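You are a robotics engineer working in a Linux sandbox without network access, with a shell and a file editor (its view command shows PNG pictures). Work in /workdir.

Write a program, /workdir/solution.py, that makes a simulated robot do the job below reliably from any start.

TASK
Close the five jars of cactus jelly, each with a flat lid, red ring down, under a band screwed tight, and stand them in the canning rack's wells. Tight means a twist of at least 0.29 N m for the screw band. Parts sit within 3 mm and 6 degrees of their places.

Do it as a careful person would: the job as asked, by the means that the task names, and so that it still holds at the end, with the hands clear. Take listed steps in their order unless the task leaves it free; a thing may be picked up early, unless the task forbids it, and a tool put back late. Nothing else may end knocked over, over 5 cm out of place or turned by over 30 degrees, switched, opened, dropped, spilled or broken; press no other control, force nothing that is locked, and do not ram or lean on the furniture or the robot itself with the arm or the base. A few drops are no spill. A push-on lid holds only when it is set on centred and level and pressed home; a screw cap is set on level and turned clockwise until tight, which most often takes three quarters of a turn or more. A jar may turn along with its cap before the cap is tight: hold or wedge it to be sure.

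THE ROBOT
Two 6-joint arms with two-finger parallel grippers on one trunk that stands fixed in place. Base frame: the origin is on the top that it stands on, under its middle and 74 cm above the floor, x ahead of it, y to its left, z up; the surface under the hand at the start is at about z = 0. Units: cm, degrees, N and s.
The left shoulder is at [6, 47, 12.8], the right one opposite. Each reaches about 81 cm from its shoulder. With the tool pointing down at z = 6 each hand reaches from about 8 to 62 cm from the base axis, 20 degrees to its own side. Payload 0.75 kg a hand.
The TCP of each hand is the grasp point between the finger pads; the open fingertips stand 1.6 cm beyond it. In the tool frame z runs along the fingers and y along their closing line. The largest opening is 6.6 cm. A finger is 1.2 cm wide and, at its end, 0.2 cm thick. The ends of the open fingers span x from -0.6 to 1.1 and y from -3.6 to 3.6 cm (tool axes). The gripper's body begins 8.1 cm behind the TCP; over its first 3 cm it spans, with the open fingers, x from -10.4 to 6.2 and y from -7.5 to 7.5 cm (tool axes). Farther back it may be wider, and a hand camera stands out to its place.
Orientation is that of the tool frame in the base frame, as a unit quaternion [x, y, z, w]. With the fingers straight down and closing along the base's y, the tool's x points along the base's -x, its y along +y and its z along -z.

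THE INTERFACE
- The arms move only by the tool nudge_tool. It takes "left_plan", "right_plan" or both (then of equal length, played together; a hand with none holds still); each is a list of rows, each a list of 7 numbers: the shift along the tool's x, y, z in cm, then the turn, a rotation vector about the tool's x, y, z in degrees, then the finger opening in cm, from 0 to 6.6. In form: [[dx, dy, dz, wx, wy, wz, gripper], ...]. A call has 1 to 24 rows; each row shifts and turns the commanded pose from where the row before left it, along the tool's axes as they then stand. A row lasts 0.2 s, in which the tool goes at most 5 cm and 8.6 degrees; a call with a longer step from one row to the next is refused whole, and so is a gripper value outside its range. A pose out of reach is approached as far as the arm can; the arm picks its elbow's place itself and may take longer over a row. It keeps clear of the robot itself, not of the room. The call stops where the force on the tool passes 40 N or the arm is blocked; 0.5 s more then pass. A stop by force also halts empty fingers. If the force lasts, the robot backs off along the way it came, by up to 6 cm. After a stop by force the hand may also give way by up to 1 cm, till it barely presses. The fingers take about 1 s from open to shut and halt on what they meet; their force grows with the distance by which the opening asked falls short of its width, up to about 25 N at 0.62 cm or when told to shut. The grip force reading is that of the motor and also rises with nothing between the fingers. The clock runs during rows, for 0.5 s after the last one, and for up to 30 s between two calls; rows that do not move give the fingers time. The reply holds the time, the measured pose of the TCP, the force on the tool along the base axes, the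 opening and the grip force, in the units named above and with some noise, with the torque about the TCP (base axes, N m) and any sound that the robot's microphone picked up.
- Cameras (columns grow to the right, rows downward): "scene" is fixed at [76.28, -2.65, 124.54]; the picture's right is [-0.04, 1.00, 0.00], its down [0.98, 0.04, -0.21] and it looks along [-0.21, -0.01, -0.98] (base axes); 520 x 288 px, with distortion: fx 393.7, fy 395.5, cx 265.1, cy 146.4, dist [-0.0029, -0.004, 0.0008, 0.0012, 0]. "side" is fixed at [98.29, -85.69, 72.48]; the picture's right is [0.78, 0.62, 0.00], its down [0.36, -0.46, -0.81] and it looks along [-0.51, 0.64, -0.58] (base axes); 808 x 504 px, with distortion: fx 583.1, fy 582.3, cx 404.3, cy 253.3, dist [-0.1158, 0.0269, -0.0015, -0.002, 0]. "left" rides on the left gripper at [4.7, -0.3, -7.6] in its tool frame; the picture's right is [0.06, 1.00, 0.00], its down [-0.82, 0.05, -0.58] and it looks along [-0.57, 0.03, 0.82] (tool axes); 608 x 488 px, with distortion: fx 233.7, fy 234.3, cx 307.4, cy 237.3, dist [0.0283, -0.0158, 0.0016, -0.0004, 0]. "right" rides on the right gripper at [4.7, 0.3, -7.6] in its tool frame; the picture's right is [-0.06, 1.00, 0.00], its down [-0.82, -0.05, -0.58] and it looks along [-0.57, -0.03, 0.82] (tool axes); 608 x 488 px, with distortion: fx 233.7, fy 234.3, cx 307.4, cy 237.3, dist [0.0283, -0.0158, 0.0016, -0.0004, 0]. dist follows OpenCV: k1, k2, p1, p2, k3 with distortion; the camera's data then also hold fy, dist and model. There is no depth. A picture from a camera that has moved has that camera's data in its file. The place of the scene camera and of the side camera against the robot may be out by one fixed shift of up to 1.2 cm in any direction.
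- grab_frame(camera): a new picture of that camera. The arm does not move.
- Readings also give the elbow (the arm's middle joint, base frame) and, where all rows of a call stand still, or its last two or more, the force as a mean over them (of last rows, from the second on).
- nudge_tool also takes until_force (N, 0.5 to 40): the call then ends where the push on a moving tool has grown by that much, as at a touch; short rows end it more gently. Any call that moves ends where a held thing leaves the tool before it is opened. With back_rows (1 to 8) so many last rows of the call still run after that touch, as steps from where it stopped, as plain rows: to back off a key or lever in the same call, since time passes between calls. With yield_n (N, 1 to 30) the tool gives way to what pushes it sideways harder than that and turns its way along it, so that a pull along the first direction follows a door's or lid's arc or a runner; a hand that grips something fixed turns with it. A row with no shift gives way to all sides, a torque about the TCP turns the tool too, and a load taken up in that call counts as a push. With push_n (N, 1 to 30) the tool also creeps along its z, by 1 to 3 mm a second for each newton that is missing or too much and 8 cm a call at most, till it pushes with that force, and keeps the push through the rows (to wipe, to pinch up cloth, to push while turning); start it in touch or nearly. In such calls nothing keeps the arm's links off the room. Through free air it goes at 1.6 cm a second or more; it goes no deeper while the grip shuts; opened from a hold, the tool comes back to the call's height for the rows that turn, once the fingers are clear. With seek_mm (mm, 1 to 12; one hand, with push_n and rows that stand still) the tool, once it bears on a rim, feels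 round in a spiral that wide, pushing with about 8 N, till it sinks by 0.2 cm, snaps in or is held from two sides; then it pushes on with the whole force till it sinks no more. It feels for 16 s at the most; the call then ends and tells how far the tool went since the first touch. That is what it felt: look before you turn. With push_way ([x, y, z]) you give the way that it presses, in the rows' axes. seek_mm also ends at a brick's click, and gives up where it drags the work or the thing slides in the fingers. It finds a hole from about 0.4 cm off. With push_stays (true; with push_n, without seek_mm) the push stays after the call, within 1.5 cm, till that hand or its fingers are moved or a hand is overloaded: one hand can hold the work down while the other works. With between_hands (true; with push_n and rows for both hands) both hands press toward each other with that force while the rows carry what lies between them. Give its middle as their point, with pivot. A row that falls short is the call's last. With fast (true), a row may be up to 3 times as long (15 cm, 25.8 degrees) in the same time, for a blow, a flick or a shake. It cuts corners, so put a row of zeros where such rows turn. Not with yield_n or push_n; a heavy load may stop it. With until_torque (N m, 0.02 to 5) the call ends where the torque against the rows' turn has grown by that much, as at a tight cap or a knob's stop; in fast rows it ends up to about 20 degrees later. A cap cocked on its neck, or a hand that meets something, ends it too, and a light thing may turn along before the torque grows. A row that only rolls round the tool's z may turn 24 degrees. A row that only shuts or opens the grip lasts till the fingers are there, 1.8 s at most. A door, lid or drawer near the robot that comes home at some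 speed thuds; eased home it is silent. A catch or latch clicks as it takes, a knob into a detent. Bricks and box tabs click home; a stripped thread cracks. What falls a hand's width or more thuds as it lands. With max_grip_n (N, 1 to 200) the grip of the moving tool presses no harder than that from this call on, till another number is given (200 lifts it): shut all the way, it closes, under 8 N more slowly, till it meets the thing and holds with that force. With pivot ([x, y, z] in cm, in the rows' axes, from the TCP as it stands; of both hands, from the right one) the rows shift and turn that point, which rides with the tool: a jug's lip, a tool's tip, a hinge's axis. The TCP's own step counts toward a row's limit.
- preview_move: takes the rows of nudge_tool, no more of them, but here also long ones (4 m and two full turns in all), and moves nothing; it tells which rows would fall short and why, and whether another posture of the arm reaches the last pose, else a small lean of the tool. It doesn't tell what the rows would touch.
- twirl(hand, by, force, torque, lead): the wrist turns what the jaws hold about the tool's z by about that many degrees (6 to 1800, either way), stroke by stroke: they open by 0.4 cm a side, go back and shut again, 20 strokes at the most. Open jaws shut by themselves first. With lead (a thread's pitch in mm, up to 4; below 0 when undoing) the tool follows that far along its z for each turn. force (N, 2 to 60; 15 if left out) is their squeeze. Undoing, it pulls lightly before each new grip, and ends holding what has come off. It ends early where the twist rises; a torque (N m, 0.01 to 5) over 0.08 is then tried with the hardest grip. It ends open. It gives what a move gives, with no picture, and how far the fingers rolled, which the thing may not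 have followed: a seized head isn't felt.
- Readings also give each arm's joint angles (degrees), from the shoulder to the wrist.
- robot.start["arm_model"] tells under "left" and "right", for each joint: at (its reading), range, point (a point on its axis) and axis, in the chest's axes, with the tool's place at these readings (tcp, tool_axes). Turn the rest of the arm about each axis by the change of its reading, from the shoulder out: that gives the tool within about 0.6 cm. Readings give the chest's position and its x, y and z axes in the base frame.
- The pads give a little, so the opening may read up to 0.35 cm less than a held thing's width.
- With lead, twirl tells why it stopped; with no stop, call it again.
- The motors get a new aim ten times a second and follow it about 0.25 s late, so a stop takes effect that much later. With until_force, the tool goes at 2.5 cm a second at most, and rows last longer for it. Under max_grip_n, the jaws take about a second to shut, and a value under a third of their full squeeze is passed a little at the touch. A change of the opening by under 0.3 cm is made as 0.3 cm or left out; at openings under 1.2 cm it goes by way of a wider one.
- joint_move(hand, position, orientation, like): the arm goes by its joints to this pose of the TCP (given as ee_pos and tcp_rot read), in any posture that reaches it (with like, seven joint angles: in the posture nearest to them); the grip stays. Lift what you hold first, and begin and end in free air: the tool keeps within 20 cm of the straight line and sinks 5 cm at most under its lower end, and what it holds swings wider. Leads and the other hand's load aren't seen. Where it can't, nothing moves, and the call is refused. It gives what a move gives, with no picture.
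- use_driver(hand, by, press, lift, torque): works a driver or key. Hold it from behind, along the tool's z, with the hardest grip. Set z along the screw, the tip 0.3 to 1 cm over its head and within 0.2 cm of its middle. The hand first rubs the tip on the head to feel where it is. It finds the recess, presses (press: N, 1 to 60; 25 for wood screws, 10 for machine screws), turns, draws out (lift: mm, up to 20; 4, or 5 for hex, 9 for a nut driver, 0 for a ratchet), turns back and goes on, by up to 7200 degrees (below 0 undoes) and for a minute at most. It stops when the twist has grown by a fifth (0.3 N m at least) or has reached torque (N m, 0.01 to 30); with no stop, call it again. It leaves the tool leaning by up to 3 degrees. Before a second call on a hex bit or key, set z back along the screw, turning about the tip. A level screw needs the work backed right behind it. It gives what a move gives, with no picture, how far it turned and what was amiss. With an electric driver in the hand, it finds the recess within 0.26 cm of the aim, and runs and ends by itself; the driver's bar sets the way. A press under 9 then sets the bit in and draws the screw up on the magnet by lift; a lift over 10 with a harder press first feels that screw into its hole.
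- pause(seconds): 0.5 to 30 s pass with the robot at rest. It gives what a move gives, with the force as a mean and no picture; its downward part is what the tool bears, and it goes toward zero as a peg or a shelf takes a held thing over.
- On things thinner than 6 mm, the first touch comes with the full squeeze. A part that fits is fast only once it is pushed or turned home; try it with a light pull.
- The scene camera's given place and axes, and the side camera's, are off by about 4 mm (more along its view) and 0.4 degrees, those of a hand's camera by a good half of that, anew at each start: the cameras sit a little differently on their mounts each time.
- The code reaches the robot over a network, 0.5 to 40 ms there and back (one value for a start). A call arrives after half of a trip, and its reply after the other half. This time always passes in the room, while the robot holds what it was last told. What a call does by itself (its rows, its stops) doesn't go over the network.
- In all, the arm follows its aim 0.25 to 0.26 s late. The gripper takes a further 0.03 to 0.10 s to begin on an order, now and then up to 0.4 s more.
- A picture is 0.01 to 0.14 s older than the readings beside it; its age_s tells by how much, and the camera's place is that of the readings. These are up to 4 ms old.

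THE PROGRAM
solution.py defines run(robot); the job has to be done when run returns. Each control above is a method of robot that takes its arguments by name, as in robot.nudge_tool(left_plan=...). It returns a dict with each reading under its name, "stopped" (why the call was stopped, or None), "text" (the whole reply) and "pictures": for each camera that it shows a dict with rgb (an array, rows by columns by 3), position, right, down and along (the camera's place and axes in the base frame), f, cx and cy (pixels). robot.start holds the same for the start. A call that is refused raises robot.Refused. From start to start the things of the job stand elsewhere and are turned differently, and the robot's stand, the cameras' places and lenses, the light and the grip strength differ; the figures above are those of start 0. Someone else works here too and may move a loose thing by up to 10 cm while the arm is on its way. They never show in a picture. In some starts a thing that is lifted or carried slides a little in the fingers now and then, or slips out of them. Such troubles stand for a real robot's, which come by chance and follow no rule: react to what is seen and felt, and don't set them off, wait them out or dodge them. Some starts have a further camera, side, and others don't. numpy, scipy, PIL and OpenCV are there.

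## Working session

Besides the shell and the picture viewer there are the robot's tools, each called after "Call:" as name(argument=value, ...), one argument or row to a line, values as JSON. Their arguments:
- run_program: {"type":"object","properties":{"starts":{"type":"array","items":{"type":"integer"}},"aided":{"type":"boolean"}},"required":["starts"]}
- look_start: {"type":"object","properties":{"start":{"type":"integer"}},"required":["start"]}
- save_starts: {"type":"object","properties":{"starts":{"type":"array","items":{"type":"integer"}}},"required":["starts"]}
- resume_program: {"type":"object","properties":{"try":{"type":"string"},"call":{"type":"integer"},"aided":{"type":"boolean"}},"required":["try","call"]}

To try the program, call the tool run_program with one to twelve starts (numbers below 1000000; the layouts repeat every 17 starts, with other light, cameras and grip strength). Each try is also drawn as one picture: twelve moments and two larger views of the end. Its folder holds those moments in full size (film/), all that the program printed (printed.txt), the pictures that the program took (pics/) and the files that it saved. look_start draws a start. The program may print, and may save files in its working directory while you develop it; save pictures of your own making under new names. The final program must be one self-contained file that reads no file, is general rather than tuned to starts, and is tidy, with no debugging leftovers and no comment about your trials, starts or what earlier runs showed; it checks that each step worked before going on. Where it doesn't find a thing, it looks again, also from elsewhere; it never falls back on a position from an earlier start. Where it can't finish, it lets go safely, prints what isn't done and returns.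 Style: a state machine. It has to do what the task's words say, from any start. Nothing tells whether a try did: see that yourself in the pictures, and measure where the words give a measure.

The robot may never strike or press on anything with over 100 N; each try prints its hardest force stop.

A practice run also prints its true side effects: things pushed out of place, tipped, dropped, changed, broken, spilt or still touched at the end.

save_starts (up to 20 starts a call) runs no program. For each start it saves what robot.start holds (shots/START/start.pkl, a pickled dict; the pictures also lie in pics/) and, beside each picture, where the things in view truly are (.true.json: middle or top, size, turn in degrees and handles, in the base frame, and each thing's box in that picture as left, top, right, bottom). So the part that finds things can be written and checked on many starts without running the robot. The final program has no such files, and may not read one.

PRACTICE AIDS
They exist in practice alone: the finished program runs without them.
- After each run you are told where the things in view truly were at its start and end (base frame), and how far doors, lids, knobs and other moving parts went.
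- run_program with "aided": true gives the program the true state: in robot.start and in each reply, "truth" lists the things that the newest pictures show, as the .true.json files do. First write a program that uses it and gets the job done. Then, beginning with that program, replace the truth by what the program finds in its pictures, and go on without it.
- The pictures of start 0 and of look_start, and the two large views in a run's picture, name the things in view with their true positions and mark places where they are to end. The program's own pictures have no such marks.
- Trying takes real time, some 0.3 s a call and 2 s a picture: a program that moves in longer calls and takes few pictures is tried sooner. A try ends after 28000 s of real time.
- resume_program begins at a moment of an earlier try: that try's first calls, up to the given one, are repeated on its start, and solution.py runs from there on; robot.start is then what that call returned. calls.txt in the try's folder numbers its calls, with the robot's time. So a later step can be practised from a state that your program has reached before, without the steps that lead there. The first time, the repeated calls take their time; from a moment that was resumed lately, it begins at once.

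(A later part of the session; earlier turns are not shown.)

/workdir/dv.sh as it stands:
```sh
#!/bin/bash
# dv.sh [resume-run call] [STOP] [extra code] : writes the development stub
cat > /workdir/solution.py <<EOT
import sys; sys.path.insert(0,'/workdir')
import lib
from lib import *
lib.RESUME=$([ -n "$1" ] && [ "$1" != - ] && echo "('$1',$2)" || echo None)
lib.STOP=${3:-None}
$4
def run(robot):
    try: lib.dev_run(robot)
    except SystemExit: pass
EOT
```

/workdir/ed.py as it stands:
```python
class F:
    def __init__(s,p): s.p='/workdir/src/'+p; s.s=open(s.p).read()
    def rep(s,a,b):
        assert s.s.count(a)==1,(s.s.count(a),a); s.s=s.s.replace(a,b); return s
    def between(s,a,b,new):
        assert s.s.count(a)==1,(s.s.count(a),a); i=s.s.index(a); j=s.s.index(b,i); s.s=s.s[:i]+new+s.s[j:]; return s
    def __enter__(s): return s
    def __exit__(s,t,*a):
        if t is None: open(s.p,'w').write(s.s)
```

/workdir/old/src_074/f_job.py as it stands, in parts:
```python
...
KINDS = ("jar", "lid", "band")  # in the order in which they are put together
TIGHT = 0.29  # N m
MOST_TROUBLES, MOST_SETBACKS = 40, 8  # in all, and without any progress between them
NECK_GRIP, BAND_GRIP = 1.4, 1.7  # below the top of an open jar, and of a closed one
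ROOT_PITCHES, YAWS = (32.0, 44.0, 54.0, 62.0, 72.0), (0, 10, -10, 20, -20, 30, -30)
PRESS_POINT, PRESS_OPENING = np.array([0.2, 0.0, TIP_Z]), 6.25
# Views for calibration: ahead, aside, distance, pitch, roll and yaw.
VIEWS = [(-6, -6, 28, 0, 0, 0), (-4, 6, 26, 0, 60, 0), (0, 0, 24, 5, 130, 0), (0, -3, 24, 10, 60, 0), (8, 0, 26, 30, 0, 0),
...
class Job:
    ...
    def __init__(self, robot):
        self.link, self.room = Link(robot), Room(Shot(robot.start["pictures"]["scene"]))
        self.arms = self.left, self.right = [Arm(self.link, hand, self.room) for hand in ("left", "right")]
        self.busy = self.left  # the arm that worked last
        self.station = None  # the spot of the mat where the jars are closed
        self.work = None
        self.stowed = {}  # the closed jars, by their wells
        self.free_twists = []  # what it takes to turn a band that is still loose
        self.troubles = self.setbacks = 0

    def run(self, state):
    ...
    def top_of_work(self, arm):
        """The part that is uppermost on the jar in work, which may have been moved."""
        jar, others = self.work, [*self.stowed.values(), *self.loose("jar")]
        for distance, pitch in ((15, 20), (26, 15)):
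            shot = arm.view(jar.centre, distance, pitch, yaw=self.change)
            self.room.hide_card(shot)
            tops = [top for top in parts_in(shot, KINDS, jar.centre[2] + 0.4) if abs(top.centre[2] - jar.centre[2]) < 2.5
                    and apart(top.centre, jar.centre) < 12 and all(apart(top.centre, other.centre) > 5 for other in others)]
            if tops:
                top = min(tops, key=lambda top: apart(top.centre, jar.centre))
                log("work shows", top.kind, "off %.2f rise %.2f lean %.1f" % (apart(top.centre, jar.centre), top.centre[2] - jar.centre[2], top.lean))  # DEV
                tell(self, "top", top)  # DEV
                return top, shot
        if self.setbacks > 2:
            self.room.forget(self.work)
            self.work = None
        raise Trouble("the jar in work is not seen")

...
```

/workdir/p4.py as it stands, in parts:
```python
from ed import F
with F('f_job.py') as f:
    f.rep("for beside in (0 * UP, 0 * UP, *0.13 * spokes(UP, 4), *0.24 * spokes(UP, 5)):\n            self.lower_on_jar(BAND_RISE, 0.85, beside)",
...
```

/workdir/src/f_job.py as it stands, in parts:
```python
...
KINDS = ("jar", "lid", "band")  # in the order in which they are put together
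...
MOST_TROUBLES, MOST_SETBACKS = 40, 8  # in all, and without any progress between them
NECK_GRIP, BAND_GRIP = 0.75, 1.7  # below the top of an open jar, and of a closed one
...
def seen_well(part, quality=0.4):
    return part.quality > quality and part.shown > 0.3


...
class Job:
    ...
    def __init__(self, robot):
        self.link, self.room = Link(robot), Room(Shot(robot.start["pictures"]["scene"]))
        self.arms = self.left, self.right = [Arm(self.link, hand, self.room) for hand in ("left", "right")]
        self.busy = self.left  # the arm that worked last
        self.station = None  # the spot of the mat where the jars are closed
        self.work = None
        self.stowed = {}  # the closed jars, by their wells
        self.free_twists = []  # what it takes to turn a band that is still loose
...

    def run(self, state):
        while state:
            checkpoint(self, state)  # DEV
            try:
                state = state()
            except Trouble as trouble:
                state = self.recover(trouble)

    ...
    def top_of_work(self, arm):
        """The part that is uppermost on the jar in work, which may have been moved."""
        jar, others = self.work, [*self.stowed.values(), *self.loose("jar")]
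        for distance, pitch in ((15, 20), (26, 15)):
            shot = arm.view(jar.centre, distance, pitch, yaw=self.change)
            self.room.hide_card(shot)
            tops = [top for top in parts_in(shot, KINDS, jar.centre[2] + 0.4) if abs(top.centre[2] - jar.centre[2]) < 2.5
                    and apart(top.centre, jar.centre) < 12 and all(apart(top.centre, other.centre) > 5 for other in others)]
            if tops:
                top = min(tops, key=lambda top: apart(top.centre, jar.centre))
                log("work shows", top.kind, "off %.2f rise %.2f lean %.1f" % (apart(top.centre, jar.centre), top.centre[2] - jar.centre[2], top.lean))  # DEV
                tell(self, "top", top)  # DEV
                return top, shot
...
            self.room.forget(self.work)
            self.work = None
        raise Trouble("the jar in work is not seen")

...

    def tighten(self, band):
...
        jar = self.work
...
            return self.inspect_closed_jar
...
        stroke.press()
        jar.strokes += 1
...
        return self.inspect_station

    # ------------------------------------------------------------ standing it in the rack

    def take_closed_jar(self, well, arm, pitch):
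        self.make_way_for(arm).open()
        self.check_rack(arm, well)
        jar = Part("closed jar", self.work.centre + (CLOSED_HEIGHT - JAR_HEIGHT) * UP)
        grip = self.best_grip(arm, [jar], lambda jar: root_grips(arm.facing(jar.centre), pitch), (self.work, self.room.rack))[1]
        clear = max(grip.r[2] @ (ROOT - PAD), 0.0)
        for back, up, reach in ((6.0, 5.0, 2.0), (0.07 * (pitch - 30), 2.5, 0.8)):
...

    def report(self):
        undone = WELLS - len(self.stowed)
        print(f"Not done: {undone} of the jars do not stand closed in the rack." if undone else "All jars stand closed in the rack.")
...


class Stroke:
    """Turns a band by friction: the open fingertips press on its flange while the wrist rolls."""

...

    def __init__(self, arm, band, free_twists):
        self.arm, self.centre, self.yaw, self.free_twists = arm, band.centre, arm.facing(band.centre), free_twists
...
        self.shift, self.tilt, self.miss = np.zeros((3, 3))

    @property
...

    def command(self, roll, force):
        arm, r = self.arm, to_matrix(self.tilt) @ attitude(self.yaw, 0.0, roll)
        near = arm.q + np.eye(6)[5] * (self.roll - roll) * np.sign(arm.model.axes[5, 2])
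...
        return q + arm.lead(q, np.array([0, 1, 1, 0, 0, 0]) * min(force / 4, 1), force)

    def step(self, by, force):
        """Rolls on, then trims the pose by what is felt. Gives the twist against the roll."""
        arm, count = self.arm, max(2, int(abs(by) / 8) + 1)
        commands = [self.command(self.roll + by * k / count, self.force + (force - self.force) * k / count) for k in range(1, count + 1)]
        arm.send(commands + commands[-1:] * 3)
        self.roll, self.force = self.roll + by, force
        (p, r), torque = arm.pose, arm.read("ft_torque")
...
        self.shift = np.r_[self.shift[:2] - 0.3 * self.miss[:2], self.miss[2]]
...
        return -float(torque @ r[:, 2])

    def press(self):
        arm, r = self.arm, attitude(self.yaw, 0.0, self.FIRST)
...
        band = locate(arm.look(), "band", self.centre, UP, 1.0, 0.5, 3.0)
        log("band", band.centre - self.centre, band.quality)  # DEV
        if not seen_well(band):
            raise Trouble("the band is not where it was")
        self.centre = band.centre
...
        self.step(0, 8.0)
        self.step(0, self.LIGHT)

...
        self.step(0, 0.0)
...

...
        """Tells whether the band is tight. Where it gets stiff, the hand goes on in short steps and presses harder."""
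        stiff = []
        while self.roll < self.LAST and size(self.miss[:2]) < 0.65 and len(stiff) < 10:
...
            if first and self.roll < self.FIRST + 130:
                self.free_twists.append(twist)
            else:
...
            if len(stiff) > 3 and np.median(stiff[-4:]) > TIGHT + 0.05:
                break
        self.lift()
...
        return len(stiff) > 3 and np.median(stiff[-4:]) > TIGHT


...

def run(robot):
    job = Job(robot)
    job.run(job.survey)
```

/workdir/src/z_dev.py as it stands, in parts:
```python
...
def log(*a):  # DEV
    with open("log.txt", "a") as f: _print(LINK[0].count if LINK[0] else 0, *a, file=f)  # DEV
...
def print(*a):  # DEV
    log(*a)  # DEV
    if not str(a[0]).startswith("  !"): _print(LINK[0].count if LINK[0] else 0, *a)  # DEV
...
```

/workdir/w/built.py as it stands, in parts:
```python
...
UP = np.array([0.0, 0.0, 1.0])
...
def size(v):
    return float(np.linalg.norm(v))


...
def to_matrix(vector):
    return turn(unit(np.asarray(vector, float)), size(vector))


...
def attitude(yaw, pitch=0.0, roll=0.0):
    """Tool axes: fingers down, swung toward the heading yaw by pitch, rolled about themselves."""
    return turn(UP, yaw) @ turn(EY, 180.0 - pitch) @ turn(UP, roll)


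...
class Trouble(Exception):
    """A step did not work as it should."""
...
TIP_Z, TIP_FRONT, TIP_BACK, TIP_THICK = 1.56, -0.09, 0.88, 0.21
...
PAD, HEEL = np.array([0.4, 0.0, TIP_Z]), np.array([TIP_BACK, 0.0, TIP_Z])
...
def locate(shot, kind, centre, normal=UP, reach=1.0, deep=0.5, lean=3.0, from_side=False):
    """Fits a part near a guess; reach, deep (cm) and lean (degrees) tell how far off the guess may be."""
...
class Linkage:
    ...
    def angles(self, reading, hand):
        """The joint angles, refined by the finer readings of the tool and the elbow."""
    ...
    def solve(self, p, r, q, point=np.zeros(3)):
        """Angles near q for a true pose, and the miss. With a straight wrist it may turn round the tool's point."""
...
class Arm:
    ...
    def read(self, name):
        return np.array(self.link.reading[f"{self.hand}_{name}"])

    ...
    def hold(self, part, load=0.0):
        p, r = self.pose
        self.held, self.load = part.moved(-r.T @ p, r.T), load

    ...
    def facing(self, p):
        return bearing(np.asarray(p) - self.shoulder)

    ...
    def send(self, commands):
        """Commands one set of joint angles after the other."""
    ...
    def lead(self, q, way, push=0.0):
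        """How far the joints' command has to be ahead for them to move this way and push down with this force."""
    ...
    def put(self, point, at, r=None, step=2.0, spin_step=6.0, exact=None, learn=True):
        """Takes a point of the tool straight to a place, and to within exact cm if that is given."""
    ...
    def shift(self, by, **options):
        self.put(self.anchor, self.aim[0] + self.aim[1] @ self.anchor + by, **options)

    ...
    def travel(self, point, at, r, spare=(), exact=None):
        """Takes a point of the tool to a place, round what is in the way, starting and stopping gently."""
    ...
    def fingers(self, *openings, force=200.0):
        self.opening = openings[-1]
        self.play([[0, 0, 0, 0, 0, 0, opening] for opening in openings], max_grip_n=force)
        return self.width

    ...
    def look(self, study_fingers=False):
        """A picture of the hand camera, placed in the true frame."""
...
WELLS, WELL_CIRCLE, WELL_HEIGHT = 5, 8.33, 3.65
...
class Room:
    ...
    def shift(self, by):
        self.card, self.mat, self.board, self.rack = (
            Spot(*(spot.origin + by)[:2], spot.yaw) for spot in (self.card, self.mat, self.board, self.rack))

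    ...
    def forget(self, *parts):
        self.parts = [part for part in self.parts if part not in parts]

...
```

```bash
cd /workdir && cat > p5.py <<'EOF'
from ed import F
with F('f_job.py') as f:
    f.rep("PRESS_POINT, PRESS_OPENING = np.array([0.2, 0.0, TIP_Z]), 6.25\n","")
    f.between("    def tighten(self, band):","    # ------------------------------------------------------------ standing it",'''    def tighten(self, band):
        """One stroke of the wrist. Where the fingertips have slid on a band that is down, they take a firmer hold."""
        jar = self.work
        if jar.strokes >= MOST_STROKES:
            self.slack_bands += 1
            return self.inspect_closed_jar
        down = jar.strokes > 1 and band.centre[2] - jar.centre[2] < 0.65
        stroke = (WedgedStroke if down and jar.strokes % 4 else Stroke)(self.left, band, self.free_twists)
        stroke.press()
        jar.strokes += 1
        jar.tight = stroke.turn(jar.strokes == 1)
        return self.inspect_station

''')
    f.rep("TIGHT = 0.29  # N m\n","TIGHT, MOST_STROKES = 0.29, 8  # N m, and tries to reach it\n")
    f.rep("        self.troubles = self.setbacks = 0\n","        self.troubles = self.setbacks = self.slack_bands = 0\n")
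    f.between("class Stroke:","def run(robot)",'''class Stroke:
    """Turns a band by friction: the open fingertips press on its flange while the wrist rolls."""

    POINT, OPENING, DEPTH = np.array([0.2, 0.0, TIP_Z]), 6.25, 0.0
    FIRST, LAST, LIGHT, FIRM = -162.0, 160.0, 18.0, 28.0

    def __init__(self, arm, band, free_twists):
        self.arm, self.centre, self.yaw, self.free_twists = arm, band.centre, arm.facing(band.centre), free_twists
        self.roll, self.force, self.lopsided = self.FIRST, 0.0, 0.0
        self.shift, self.tilt, self.miss = np.zeros((3, 3))

    @property
    def free_twist(self):
        return np.median(self.free_twists or 0.15)

    def command(self, roll, force):
        arm, r = self.arm, to_matrix(self.tilt) @ attitude(self.yaw, 0.0, roll)
        near = arm.q + np.eye(6)[5] * (self.roll - roll) * np.sign(arm.model.axes[5, 2])
        q = arm.model.solve(self.centre + self.shift - r @ self.POINT, r, near, self.POINT)[0]
        return q + arm.lead(q, np.array([0, 1, 1, 0, 0, 0]) * min(force / 4, 1), force)

    def step(self, by, force):
        """Rolls on, then trims the pose by what is felt. Gives the twist against the roll."""
        arm, count = self.arm, max(2, int(abs(by) / 8) + 1)
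        commands = [self.command(self.roll + by * k / count, self.force + (force - self.force) * k / count) for k in range(1, count + 1)]
        arm.send(commands + commands[-1:] * 3)
        self.roll, self.force = self.roll + by, force
        (p, r), torque = arm.pose, arm.read("ft_torque")
        self.miss, self.lopsided = p + r @ self.POINT - self.centre, torque @ r[:, 0]
        self.tilt += 0.3 * r[:, 0] * self.lopsided
        self.shift = np.r_[self.shift[:2] - 0.3 * self.miss[:2], self.miss[2]]
        log("  roll %4d %2d" % (self.roll, force), "e", self.miss, "F", arm.read("contact_force"), "T", torque @ r, "w %.2f" % arm.width, angles(self))  # DEV
        return -float(torque @ r[:, 2])

    def press(self):
        arm, r = self.arm, attitude(self.yaw, 0.0, self.FIRST)
        arm.travel(self.POINT, self.centre + 3 * UP, r, exact=0.15)
        band = locate(arm.look(), "band", self.centre, UP, 1.0, 0.5, 3.0)
        log("band", band.centre - self.centre, band.quality)  # DEV
        if not seen_well(band):
            raise Trouble("the band is not where it was")
        self.centre = band.centre
        arm.fingers(self.OPENING)
        arm.put(self.POINT, self.centre + 0.6 * UP, step=0.8, exact=0.06)
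        arm.put(self.POINT, self.centre - self.DEPTH * UP, step=0.2, learn=False)
        self.step(0, 8.0)
        self.step(0, self.LIGHT)

    def lift(self):
        self.step(0, 0.0)
        self.arm.put(self.POINT, self.centre + 3 * UP, attitude(self.yaw, 0.0, self.roll), step=1.0)

    def turn(self, first):
        """Tells whether the band is tight. Where it gets stiff, the hand goes on in short steps and presses harder."""
        stiff = []
        while self.roll < self.LAST and size(self.miss[:2]) < 0.65 and len(stiff) < 10:
            twist = self.step(min(10 if stiff else 30, self.LAST - self.roll), self.FIRM if stiff else self.LIGHT)
            if first and self.roll < self.FIRST + 130:
                self.free_twists.append(twist)
            else:
                stiff = [*stiff, twist - self.free_twist] if twist > self.free_twist + 0.12 else []
            if len(stiff) > 3 and np.median(stiff[-4:]) > TIGHT + 0.05:
                break
        self.lift()
        log("twists", np.array(stiff), self.free_twist)  # DEV
        return len(stiff) > 3 and np.median(stiff[-4:]) > TIGHT


class WedgedStroke(Stroke):
    """The fingertips press on the lid, inside the flange, and are spread against the flange's edge."""

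    POINT, OPENING, DEPTH = PAD, 4.6, 0.2

    def turn(self, first):
        twists = []
        for count in range(10):
            self.step(3, self.FIRM)
            if count and abs(self.lopsided) < 0.35:
                self.arm.fingers(6.0)
                while len(twists) < 14 and self.arm.width < 5.3 and size(self.miss[:2]) < 0.65 and np.sum(np.array(twists) > TIGHT + 0.03) < 4:
                    twists.append(self.step(6, self.FIRM) - self.free_twist)
                self.arm.fingers(self.OPENING)
                break
        self.lift()
        log("twists wedged", np.array(twists), self.free_twist)  # DEV
        return np.sum(np.array(twists) > TIGHT) > 1


''')
    f.between("    def report(self):","class Stroke:",'''    def report(self):
        undone = WELLS - len(self.stowed)
        print(f"Not done: {undone} of the jars do not stand closed in the rack." if undone else "All jars stand closed in the rack.")
        if self.slack_bands:
            print(f"Not done: {self.slack_bands} of the bands did not reach the twist that counts as tight.")


''')
    f.rep('''            self.slack_bands += 1
            return''','''            jar.tight, self.slack_bands = True, self.slack_bands + 1
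            return''')
    f.rep("        if self.setbacks > 2:\n            self.room.forget(self.work)\n            self.work = None\n","        if self.setbacks > 3:\n            self.room.forget(self.work)\n            self.work = None\n")
EOF
python p5.py; python build.py w/built.py; ./dv.sh - - None; cp -r src old/src_080; cat solution.py
```

```text
unused in turn {'first'}
1884 lines; longest 175
import sys; sys.path.insert(0,'/workdir')
import lib
from lib import *
lib.RESUME=None
lib.STOP=None

def run(robot):
    try: lib.dev_run(robot)
    except SystemExit: pass
```

Call:
run_program(
  starts=[1,9,10,13,14,16],
  aided=true,
)

```text
start 1: the program ran to its end; ended at 922 s after 629 calls; force stops 0; side effects: none; picture: runs/080_start1/film.png
truly, at the start (base frame, cm): canning rack middle [51.0, -10.0, 1.9], turned 90.0 degrees; jelly jar middle [47.8, -53.2, 5.8], turned 123.0 degrees; flat lid middle [63.2, 10.9, 2.4], turned 89.0 degrees; jelly jar middle [63.3, -47.1, 5.8], turned 151.0 degrees; flat lid middle [63.4, 21.3, 2.4], turned 89.0 degrees; jelly jar middle [51.7, -39.6, 5.8], turned 93.0 degrees; flat lid middle [63.6, 31.7, 2.4], turned 89.0 degrees; jelly jar middle [37.9, -53.9, 5.8], turned -5.0 degrees; flat lid middle [63.8, 42.1, 2.4], turned 89.0 degrees; jelly jar middle [36.1, -38.5, 5.8], turned 103.0 degrees; flat lid middle [52.3, 16.4, 2.4], turned 89.0 degrees; screw band middle [39.3, 8.8, 1.8], turned 162.0 degrees; screw band middle [36.3, 21.0, 1.8], turned -144.0 degrees; screw band middle [41.6, 32.2, 1.8], turned 89.0 degrees; screw band middle [42.0, 47.5, 1.7], turned -160.0 degrees; screw band middle [52.7, 37.2, 1.8], turned 89.0 degrees
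truly, at the end (base frame, cm): canning rack middle [51.0, -10.1, 1.9], turned 90.0 degrees; jelly jar middle [47.8, -53.2, 5.8], turned 123.0 degrees; flat lid middle [30.7, 17.3, 0.2], turned -114.0 degrees; jelly jar middle [63.3, -47.1, 5.8], turned 151.0 degrees; flat lid middle [28.9, 4.5, 6.4], turned 66.0 degrees; jelly jar middle [30.8, 2.1, 3.4], turned -179.0 degrees; flat lid middle [59.6, 30.1, 1.8], turned 95.0 degrees; jelly jar middle [37.9, -53.9, 5.8], turned -5.0 degrees; flat lid middle [63.9, 42.1, 2.4], turned 89.0 degrees; jelly jar middle [36.2, 8.6, 6.5], turned -164.0 degrees; flat lid middle [45.2, -12.2, 4.0], turned 85.0 degrees; screw band middle [49.7, 25.3, 1.8], turned -174.0 degrees; screw band middle [52.3, 13.6, 2.5], turned -132.0 degrees; screw band middle [41.7, 32.2, 1.8], turned 89.0 degrees; screw band middle [42.0, 47.5, 1.7], turned -160.0 degrees; screw band middle [52.8, 37.2, 1.8], turned 89.0 degrees
141 Trouble: the jar is not where it was
145 Trouble: the jar in work is not seen
149 Trouble: the jar in work is not seen
153 Trouble: the jar in work is not seen
166 Trouble: the jar in work is not seen
265 Trouble: the jar is not where it was
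344 Trouble: the band is not where it was
394 Trouble: the jar is not where it was
455 Trouble: the jar is not where it was
459 Trouble: the jar in work is not seen
489 Trouble: the jar is not where it was
524 Trouble: the jar is not where it was
555 Trouble: the jar is not where it was
577 Trouble: the fingers have missed the lid
626 Trouble: stopped in row 4 (left hand): the held thing left the tool
629 Not done: 5 of the jars do not stand closed in the rack.

start 9: the program ran to its end; ended at 1232 s after 849 calls; force stops 0; side effects: none; picture: runs/080_start9/film.png
truly, at the start (base frame, cm): canning rack middle [44.7, -3.4, 1.9], turned 91.0 degrees; jelly jar middle [58.0, -49.3, 5.8], turned -140.0 degrees; flat lid middle [57.7, 17.5, 2.4], turned 88.0 degrees; jelly jar middle [60.8, -32.0, 5.8], turned -30.0 degrees; flat lid middle [58.0, 27.9, 2.4], turned 88.0 degrees; jelly jar middle [32.1, -32.5, 5.8], turned -136.0 degrees; flat lid middle [58.3, 38.3, 2.4], turned 88.0 degrees; jelly jar middle [47.2, -44.8, 5.8], turned 37.0 degrees; flat lid middle [58.6, 48.7, 2.4], turned 88.0 degrees; jelly jar middle [42.5, -24.7, 5.8], turned 4.0 degrees; flat lid middle [46.9, 23.0, 2.4], turned 88.0 degrees; screw band middle [35.7, 18.1, 1.8], turned 88.0 degrees; screw band middle [30.3, 27.6, 1.8], turned -171.0 degrees; screw band middle [48.6, 32.6, 1.8], turned -115.0 degrees; screw band middle [30.9, 51.9, 1.5], turned 7.0 degrees; screw band middle [46.2, 49.7, 1.8], turned -10.0 degrees
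truly, at the end (base frame, cm): canning rack middle [44.8, -3.4, 1.9], turned 91.0 degrees; jelly jar middle [58.0, -49.3, 5.8], turned -140.0 degrees; flat lid middle [26.3, 20.3, 0.2], turned 90.0 degrees; jelly jar middle [60.8, -32.0, 5.8], turned -30.0 degrees; flat lid middle [30.2, 13.2, 1.0], turned 55.0 degrees; jelly jar middle [35.2, 18.0, 5.8], turned -47.0 degrees; flat lid middle [29.9, 12.9, 1.3], turned 38.0 degrees; jelly jar middle [47.2, -44.8, 5.8], turned 37.0 degrees; flat lid middle [28.9, 22.3, 0.9], turned 129.0 degrees; jelly jar middle [33.7, 7.7, 3.4], turned 151.0 degrees; flat lid middle [42.1, 4.4, 1.0], turned 109.0 degrees; screw band middle [40.1, 40.2, 1.8], turned 122.0 degrees; screw band middle [47.1, 20.8, 2.5], turned -177.0 degrees; screw band middle [48.7, 32.6, 1.8], turned -115.0 degrees; screw band middle [30.9, 51.9, 1.5], turned 7.0 degrees; screw band middle [46.2, 49.7, 1.8], turned -10.0 degrees
152 Trouble: the jar is not where it was
156 Trouble: the jar in work is not seen
160 Trouble: the jar in work is not seen
164 Trouble: the jar in work is not seen
177 Trouble: the jar in work is not seen
285 Trouble: the jar is not where it was
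373 Trouble: the jar is not where it was
459 Trouble: the jar is not where it was
553 Trouble: the jar is not where it was
603 Trouble: the left hand has no room to take the next part
639 Trouble: the left hand has no room to take the next part
673 Trouble: the left hand has no room to take the next part
710 Trouble: the left hand has no room to take the next part
746 Trouble: the left hand has no room to take the next part
780 Trouble: the left hand has no room to take the next part
814 Trouble: the left hand has no room to take the next part
848 Trouble: the left hand has no room to take the next part
849 Not done: 5 of the jars do not stand closed in the rack.

start 10: the program ran to its end; ended at 1610 s after 1088 calls; force stops 0; side effects: none; picture: runs/080_start10/film.png
truly, at the start (base frame, cm): canning rack middle [54.2, -10.1, 1.9], turned -92.0 degrees; jelly jar middle [51.4, -40.3, 5.8], turned -9.0 degrees; flat lid middle [62.5, 12.6, 2.4], turned 89.0 degrees; jelly jar middle [66.1, -33.6, 5.8], turned -104.0 degrees; flat lid middle [62.7, 23.0, 2.4], turned 89.0 degrees; jelly jar middle [50.6, -28.2, 5.8], turned -177.0 degrees; flat lid middle [62.8, 33.4, 2.4], turned 89.0 degrees; jelly jar middle [48.5, -52.7, 5.8], turned -41.0 degrees; flat lid middle [63.0, 43.8, 2.4], turned 89.0 degrees; jelly jar middle [39.7, -29.9, 5.8], turned 45.0 degrees; flat lid middle [51.6, 18.0, 2.4], turned 89.0 degrees; screw band middle [40.5, 12.9, 1.8], turned 89.0 degrees; screw band middle [37.3, 22.1, 1.8], turned -100.0 degrees; screw band middle [51.7, 30.5, 1.8], turned 68.0 degrees; screw band middle [37.9, 46.8, 1.7], turned 27.0 degrees; screw band middle [53.0, 42.6, 1.8], turned -62.0 degrees
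truly, at the end (base frame, cm): canning rack middle [54.2, -10.1, 1.9], turned -92.0 degrees; jelly jar middle [51.4, -40.3, 5.8], turned -9.0 degrees; flat lid middle [30.9, 8.8, 0.2], turned 94.0 degrees; jelly jar middle [39.3, 12.5, 5.8], turned -64.0 degrees; flat lid middle [30.4, -6.1, 0.2], turned -86.0 degrees; jelly jar middle [38.6, 2.1, 3.4], turned -169.0 degrees; flat lid middle [31.6, -4.3, 0.6], turned -91.0 degrees; jelly jar middle [48.5, -52.7, 5.8], turned -41.0 degrees; flat lid middle [30.0, -0.3, 0.5], turned -89.0 degrees; jelly jar middle [27.2, 7.7, 3.6], turned 109.0 degrees; flat lid middle [33.7, -19.4, 0.2], turned -144.0 degrees; screw band middle [42.5, 36.6, 1.8], turned 120.0 degrees; screw band middle [42.3, 24.7, 1.8], turned -87.0 degrees; screw band middle [51.7, 30.5, 1.8], turned 68.0 degrees; screw band middle [37.8, 46.8, 1.7], turned 27.0 degrees; screw band middle [53.0, 42.6, 1.8], turned -62.0 degrees
115 Trouble: the jar is not where it was
121 Trouble: the jar is not where it was
127 Trouble: the jar is not where it was
133 Trouble: the jar is not where it was
161 Trouble: the jar is not where it was
214 Trouble: the jar is not where it was
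218 Trouble: the jar in work is not seen
222 Trouble: the jar in work is not seen
226 Trouble: the jar in work is not seen
239 Trouble: the jar in work is not seen
340 Trouble: the jar is not where it was
423 Trouble: the jar is not where it was
427 Trouble: the jar in work is not seen
431 Trouble: the jar in work is not seen
435 Trouble: the jar in work is not seen
450 Trouble: the jar in work is not seen
481 Trouble: the jar is not where it was
513 Trouble: the jar is not where it was
545 Trouble: the jar is not where it was
657 Trouble: the jar is not where it was
754 Trouble: the jar is not where it was
815 Trouble: a part is missing
863 Trouble: a part is missing
911 Trouble: a part is missing
959 Trouble: a part is missing
991 Trouble: a part is missing
1023 Trouble: a part is missing
1055 Trouble: a part is missing
1087 Trouble: a part is missing
1088 Not done: 5 of the jars do not stand closed in the rack.

start 13: the program ran to its end; ended at 1614 s after 1128 calls; force stops 0; side effects: none; picture: runs/080_start13/film.png
truly, at the start (base frame, cm): canning rack middle [57.1, -9.4, 1.9], turned 179.0 degrees; jelly jar middle [53.3, -39.3, 5.8], turned 122.0 degrees; flat lid middle [64.0, 11.0, 2.4], turned 93.0 degrees; jelly jar middle [67.5, -29.2, 5.8], turned -5.0 degrees; flat lid middle [63.5, 21.4, 2.4], turned 93.0 degrees; jelly jar middle [48.1, -49.1, 5.8], turned -86.0 degrees; flat lid middle [62.9, 31.8, 2.4], turned 93.0 degrees; jelly jar middle [64.1, -38.1, 5.8], turned -3.0 degrees; flat lid middle [62.4, 42.2, 2.4], turned 93.0 degrees; jelly jar middle [57.0, -52.0, 5.8], turned -179.0 degrees; flat lid middle [52.8, 15.6, 2.4], turned 93.0 degrees; screw band middle [42.1, 9.9, 1.8], turned 93.0 degrees;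 screw band middle [36.5, 20.2, 1.8], turned 110.0 degrees; screw band middle [34.7, 31.0, 1.7], turned -168.0 degrees; screw band middle [40.4, 41.0, 1.8], turned 93.0 degrees; screw band middle [51.9, 41.0, 1.8], turned 18.0 degrees
truly, at the end (base frame, cm): canning rack middle [57.1, -9.5, 1.9], turned 179.0 degrees; jelly jar middle [26.9, 18.8, 3.4], turned 113.0 degrees; flat lid middle [47.9, 13.4, 1.2], turned 159.0 degrees; jelly jar middle [33.4, -2.7, 3.4], turned -165.0 degrees; flat lid middle [30.8, -7.6, 3.2], turned -74.0 degrees; jelly jar middle [40.5, 8.7, 5.8], turned -2.0 degrees; flat lid middle [28.4, -3.2, 2.7], turned 18.0 degrees; jelly jar middle [25.0, 26.4, 3.4], turned 111.0 degrees; flat lid middle [45.6, 13.8, 1.6], turned -145.0 degrees; jelly jar middle [57.0, -52.0, 5.8], turned -179.0 degrees; flat lid middle [44.3, -6.5, 0.8], turned -44.0 degrees; screw band middle [46.6, 29.0, 1.8], turned 118.0 degrees; screw band middle [49.8, 17.5, 2.7], turned 110.0 degrees; screw band middle [34.6, 31.0, 1.7], turned -168.0 degrees; screw band middle [40.4, 41.0, 1.8], turned 93.0 degrees; screw band middle [51.9, 41.0, 1.8], turned 18.0 degrees
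158 Trouble: the jar is not where it was
162 Trouble: the jar in work is not seen
166 Trouble: the jar in work is not seen
170 Trouble: the jar in work is not seen
184 Trouble: the jar in work is not seen
289 Trouble: the jar is not where it was
382 Trouble: the jar is not where it was
466 Trouble: the jar is not where it was
470 Trouble: the jar in work is not seen
474 Trouble: the jar in work is not seen
478 Trouble: the jar in work is not seen
495 Trouble: the jar in work is not seen
594 Trouble: the jar is not where it was
598 Trouble: the jar in work is not seen
602 Trouble: the jar in work is not seen
606 Trouble: the jar in work is not seen
622 Trouble: the jar in work is not seen
729 Trouble: the jar is not where it was
791 Trouble: a part is missing
839 Trouble: a part is missing
887 Trouble: a part is missing
935 Trouble: a part is missing
983 Trouble: a part is missing
1031 Trouble: a part is missing
1079 Trouble: a part is missing
1127 Trouble: a part is missing
1128 Not done: 5 of the jars do not stand closed in the rack.

start 14: the program ran to its end; ended at 1200 s after 822 calls; force stops 0; side effects: none; picture: runs/080_start14/film.png
truly, at the start (base frame, cm): canning rack middle [52.3, -9.3, 1.9], turned 90.0 degrees; jelly jar middle [66.2, -43.1, 5.8], turned 3.0 degrees; flat lid middle [65.0, 10.9, 2.4], turned 93.0 degrees; jelly jar middle [38.0, -39.9, 5.8], turned 80.0 degrees; flat lid middle [64.5, 21.3, 2.4], turned 93.0 degrees; jelly jar middle [62.5, -32.6, 5.8], turned -13.0 degrees; flat lid middle [63.9, 31.7, 2.4], turned 93.0 degrees; jelly jar middle [46.1, -50.8, 5.8], turned -35.0 degrees; flat lid middle [63.4, 42.1, 2.4], turned 93.0 degrees; jelly jar middle [50.7, -29.7, 5.8], turned 139.0 degrees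; flat lid middle [53.8, 15.5, 2.4], turned 93.0 degrees; screw band middle [43.0, 9.8, 1.8], turned 93.0 degrees; screw band middle [42.5, 20.2, 1.8], turned 93.0 degrees; screw band middle [38.8, 31.3, 1.8], turned -64.0 degrees; screw band middle [39.7, 46.2, 1.6], turned 138.0 degrees; screw band middle [53.9, 41.8, 1.8], turned -169.0 degrees
truly, at the end (base frame, cm): canning rack middle [52.3, -9.3, 1.9], turned 90.0 degrees; jelly jar middle [66.2, -43.1, 5.8], turned 3.0 degrees; flat lid middle [34.3, 6.3, 0.2], turned 71.0 degrees; jelly jar middle [38.0, -39.9, 5.8], turned 80.0 degrees; flat lid middle [34.5, 5.1, 0.5], turned 47.0 degrees; jelly jar middle [40.9, 7.8, 5.8], turned 43.0 degrees; flat lid middle [33.4, 4.2, 2.3], turned -57.0 degrees; jelly jar middle [46.1, -50.8, 5.8], turned -35.0 degrees; flat lid middle [33.8, 11.2, 0.4], turned 142.0 degrees; jelly jar middle [38.7, -0.9, 3.4], turned 163.0 degrees; flat lid middle [35.4, -17.1, 0.2], turned -105.0 degrees; screw band middle [50.7, 29.1, 1.8], turned 119.0 degrees; screw band middle [51.4, 16.9, 2.5], turned 89.0 degrees; screw band middle [38.8, 31.3, 1.8], turned -64.0 degrees; screw band middle [39.7, 46.2, 1.6], turned 138.0 degrees; screw band middle [53.9, 41.8, 1.8], turned -169.0 degrees
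154 Trouble: the jar is not where it was
158 Trouble: the jar in work is not seen
162 Trouble: the jar in work is not seen
166 Trouble: the jar in work is not seen
181 Trouble: the jar in work is not seen
295 Trouble: the jar is not where it was
394 Trouble: the jar is not where it was
483 Trouble: the jar is not where it was
579 Trouble: the jar is not where it was
629 Trouble: the left hand has no room to take the next part
668 Trouble: the left hand has no room to take the next part
704 Trouble: the left hand has no room to take the next part
735 Trouble: the left hand has no room to take the next part
755 Trouble: the left hand has no room to take the next part
773 Trouble: the left hand has no room to take the next part
791 Trouble: the left hand has no room to take the next part
819 Trouble: the fingers have missed the lid
822 Not done: 5 of the jars do not stand closed in the rack.

start 16: the program ran to its end; ended at 915 s after 425 calls; force stops 0; side effects: none; picture: runs/080_start16/film.png
truly, at the start (base frame, cm): canning rack middle [48.7, -11.3, 1.9], turned 92.0 degrees; jelly jar middle [55.6, -53.9, 5.8], turned 127.0 degrees; flat lid middle [62.5, 8.7, 2.4], turned 88.0 degrees; jelly jar middle [69.2, -29.4, 5.8], turned 64.0 degrees; flat lid middle [62.9, 19.1, 2.4], turned 88.0 degrees; jelly jar middle [59.1, -32.8, 5.8], turned -78.0 degrees; flat lid middle [63.3, 29.5, 2.4], turned 88.0 degrees; jelly jar middle [37.7, -51.6, 5.8], turned -97.0 degrees; flat lid middle [63.7, 39.9, 2.4], turned 88.0 degrees; jelly jar middle [44.3, -39.1, 5.8], turned 75.0 degrees; flat lid middle [51.7, 14.3, 2.4], turned 88.0 degrees; screw band middle [40.5, 9.6, 1.8], turned 88.0 degrees; screw band middle [38.5, 21.0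, 1.8], turned 85.0 degrees; screw band middle [41.1, 31.7, 1.8], turned 89.0 degrees; screw band middle [38.9, 42.1, 1.8], turned -118.0 degrees; screw band middle [53.3, 45.3, 1.7], turned 24.0 degrees
truly, at the end (base frame, cm): canning rack middle [48.7, -11.3, 1.9], turned 92.0 degrees; jelly jar middle [55.6, -53.9, 5.8], turned 127.0 degrees; flat lid middle [62.5, 8.7, 2.4], turned 88.0 degrees; jelly jar middle [69.2, -29.4, 5.8], turned 64.0 degrees; flat lid middle [62.9, 19.1, 2.4], turned 88.0 degrees; jelly jar middle [59.1, -32.8, 5.8], turned -78.0 degrees; flat lid middle [63.3, 29.5, 2.4], turned 88.0 degrees; jelly jar middle [37.7, -51.6, 5.8], turned -97.0 degrees; flat lid middle [63.7, 39.9, 2.4], turned 88.0 degrees; jelly jar middle [44.3, -39.1, 5.8], turned 75.0 degrees; flat lid middle [51.7, 14.3, 2.4], turned 88.0 degrees; screw band middle [40.5, 9.6, 1.8], turned 88.0 degrees; screw band middle [38.5, 21.0, 1.8], turned 85.0 degrees; screw band middle [41.1, 31.7, 1.8], turned 89.0 degrees; screw band middle [38.9, 42.1, 1.8], turned -118.0 degrees; screw band middle [53.3, 45.3, 1.7], turned 24.0 degrees
48 Trouble: the right camera gets no view of [ 48. -10.   4.]
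95 Trouble: the right camera gets no view of [ 47. -10.   4.]
142 Trouble: the right camera gets no view of [ 47. -10.   4.]
189 Trouble: the right camera gets no view of [ 47. -10.   4.]
236 Trouble: the right camera gets no view of [ 47. -10.   4.]
283 Trouble: the right camera gets no view of [ 48. -10.   4.]
330 Trouble: the right camera gets no view of [ 47. -10.   4.]
377 Trouble: the right camera gets no view of [ 47. -10.   4.]
424 Trouble: the right camera gets no view of [ 47. -10.   4.]
425 Not done: 5 of the jars do not stand closed in the rack.
```

```bash
cd /workdir; ls runs | tail -20; wc -l src/*.py; tail -n 60 runs/080_start10/log.txt | cut -c1-220
```

```text
071_start1
072_start1
073_start1
074_start1
074_start2
074_start3
074_start5
074_start6
074_start8
075_start1
076_start8
077_start8
078_start8
079_start1
080_start1
080_start10
080_start13
080_start14
080_start16
080_start9
    91 src/a_base.py
   380 src/b_vision.py
   413 src/c_arm.py
    53 src/d_find.py
   160 src/e_room.py
   837 src/f_job.py
    58 src/z_dev.py
  1992 total
911 == regroup t 1332 real 1682
911 == take_stock t 1332 real 1682
913 work shows jar off 0.11 rise -0.02 lean 0.3
913 top jar [39.39 13.08 10.88] lean 0.3 q 0.81 1.00 | true [39.3, 12.5, 5.8] d [0.11 0.58 0.28] tilt 0
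942 new jar [39.57 -2.13  4.35] lean 13.0 q 0.60 1.00 | true [38.6, 2.1, 3.4] d [ 0.61 -5.24 -3.73] tilt 90
942 == next_step t 1379 real 1738
942 == inspect_station t 1379 real 1738
945 work shows jar off 0.06 rise 0.03 lean 0.1
945 top jar [39.44 13.01 10.93] lean 0.1 q 0.81 1.00 | true [39.3, 12.5, 5.8] d [0.15 0.5  0.33] tilt 0
945 == take_lid t 1386 real 1745
959   ! little room left -1.00
959 Trouble: a part is missing
959 == regroup t 1407 real 1768
959 == take_stock t 1407 real 1768
961 work shows jar off 0.05 rise -0.04 lean 1.5
961 top jar [39.49 13.03 10.89] lean 1.5 q 0.87 1.00 | true [39.3, 12.5, 5.8] d [0.13 0.41 0.29] tilt 0
975 == next_step t 1433 real 1798
975 == inspect_station t 1433 real 1798
977 work shows jar off 0.04 rise 0.02 lean 1.2
977 top jar [39.47 13.04 10.95] lean 1.2 q 0.85 1.00 | true [39.3, 12.5, 5.8] d [0.11 0.45 0.35] tilt 0
977 == take_lid t 1437 real 1802
991   ! little room left -1.00
991 Trouble: a part is missing
991 == regroup t 1458 real 1826
991 == take_stock t 1458 real 1826
993 work shows jar off 0.07 rise -0.03 lean 0.7
993 top jar [39.42 13.09 10.93] lean 0.7 q 0.85 1.00 | true [39.3, 12.5, 5.8] d [0.08 0.55 0.33] tilt 0
1007 == next_step t 1483 real 1853
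1007 == inspect_station t 1483 real 1853
1009 work shows jar off 0.06 rise -0.00 lean 0.6
1009 top jar [39.46 13.09 10.95] lean 0.6 q 0.84 1.00 | true [39.3, 12.5, 5.8] d [0.12 0.57 0.35] tilt 0
1009 == take_lid t 1487 real 1857
1023   ! little room left -1.00
1023 Trouble: a part is missing
1023 == regroup t 1508 real 1882
1023 == take_stock t 1508 real 1882
1025 work shows jar off 0.04 rise -0.02 lean 0.7
1025 top jar [39.43 13.08 10.93] lean 0.7 q 0.81 1.00 | true [39.3, 12.5, 5.8] d [0.09 0.54 0.33] tilt 0
1039 == next_step t 1533 real 1908
1039 == inspect_station t 1533 real 1908
1041 work shows jar off 0.02 rise -0.02 lean 0.6
1041 top jar [39.45 13.09 10.93] lean 0.6 q 0.82 1.00 | true [39.3, 12.5, 5.8] d [0.11 0.56 0.33] tilt 0
1041 == take_lid t 1537 real 1912
1055   ! little room left -1.00
1055 Trouble: a part is missing
1055 == regroup t 1558 real 1936
1055 == take_stock t 1558 real 1936
1057 work shows jar off 0.03 rise -0.03 lean 0.2
1057 top jar [39.42 13.09 10.9 ] lean 0.2 q 0.82 1.00 | true [39.3, 12.5, 5.8] d [0.12 0.57 0.3 ] tilt 0
1071 == next_step t 1583 real 1962
1071 == inspect_station t 1583 real 1962
1073 work shows jar off 0.02 rise -0.01 lean 0.1
1073 top jar [39.43 13.07 10.92] lean 0.1 q 0.82 1.00 | true [39.3, 12.5, 5.8] d [0.12 0.57 0.32] tilt 0
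1073 == take_lid t 1586 real 1966
1087   ! little room left -1.00
1087 Trouble: a part is missing
1087 == regroup t 1608 real 1988
1087 == finish t 1608 real 1988
1088 == report t 1610 real 1990
1088 Not done: 5 of the jars do not stand closed in the rack.
```

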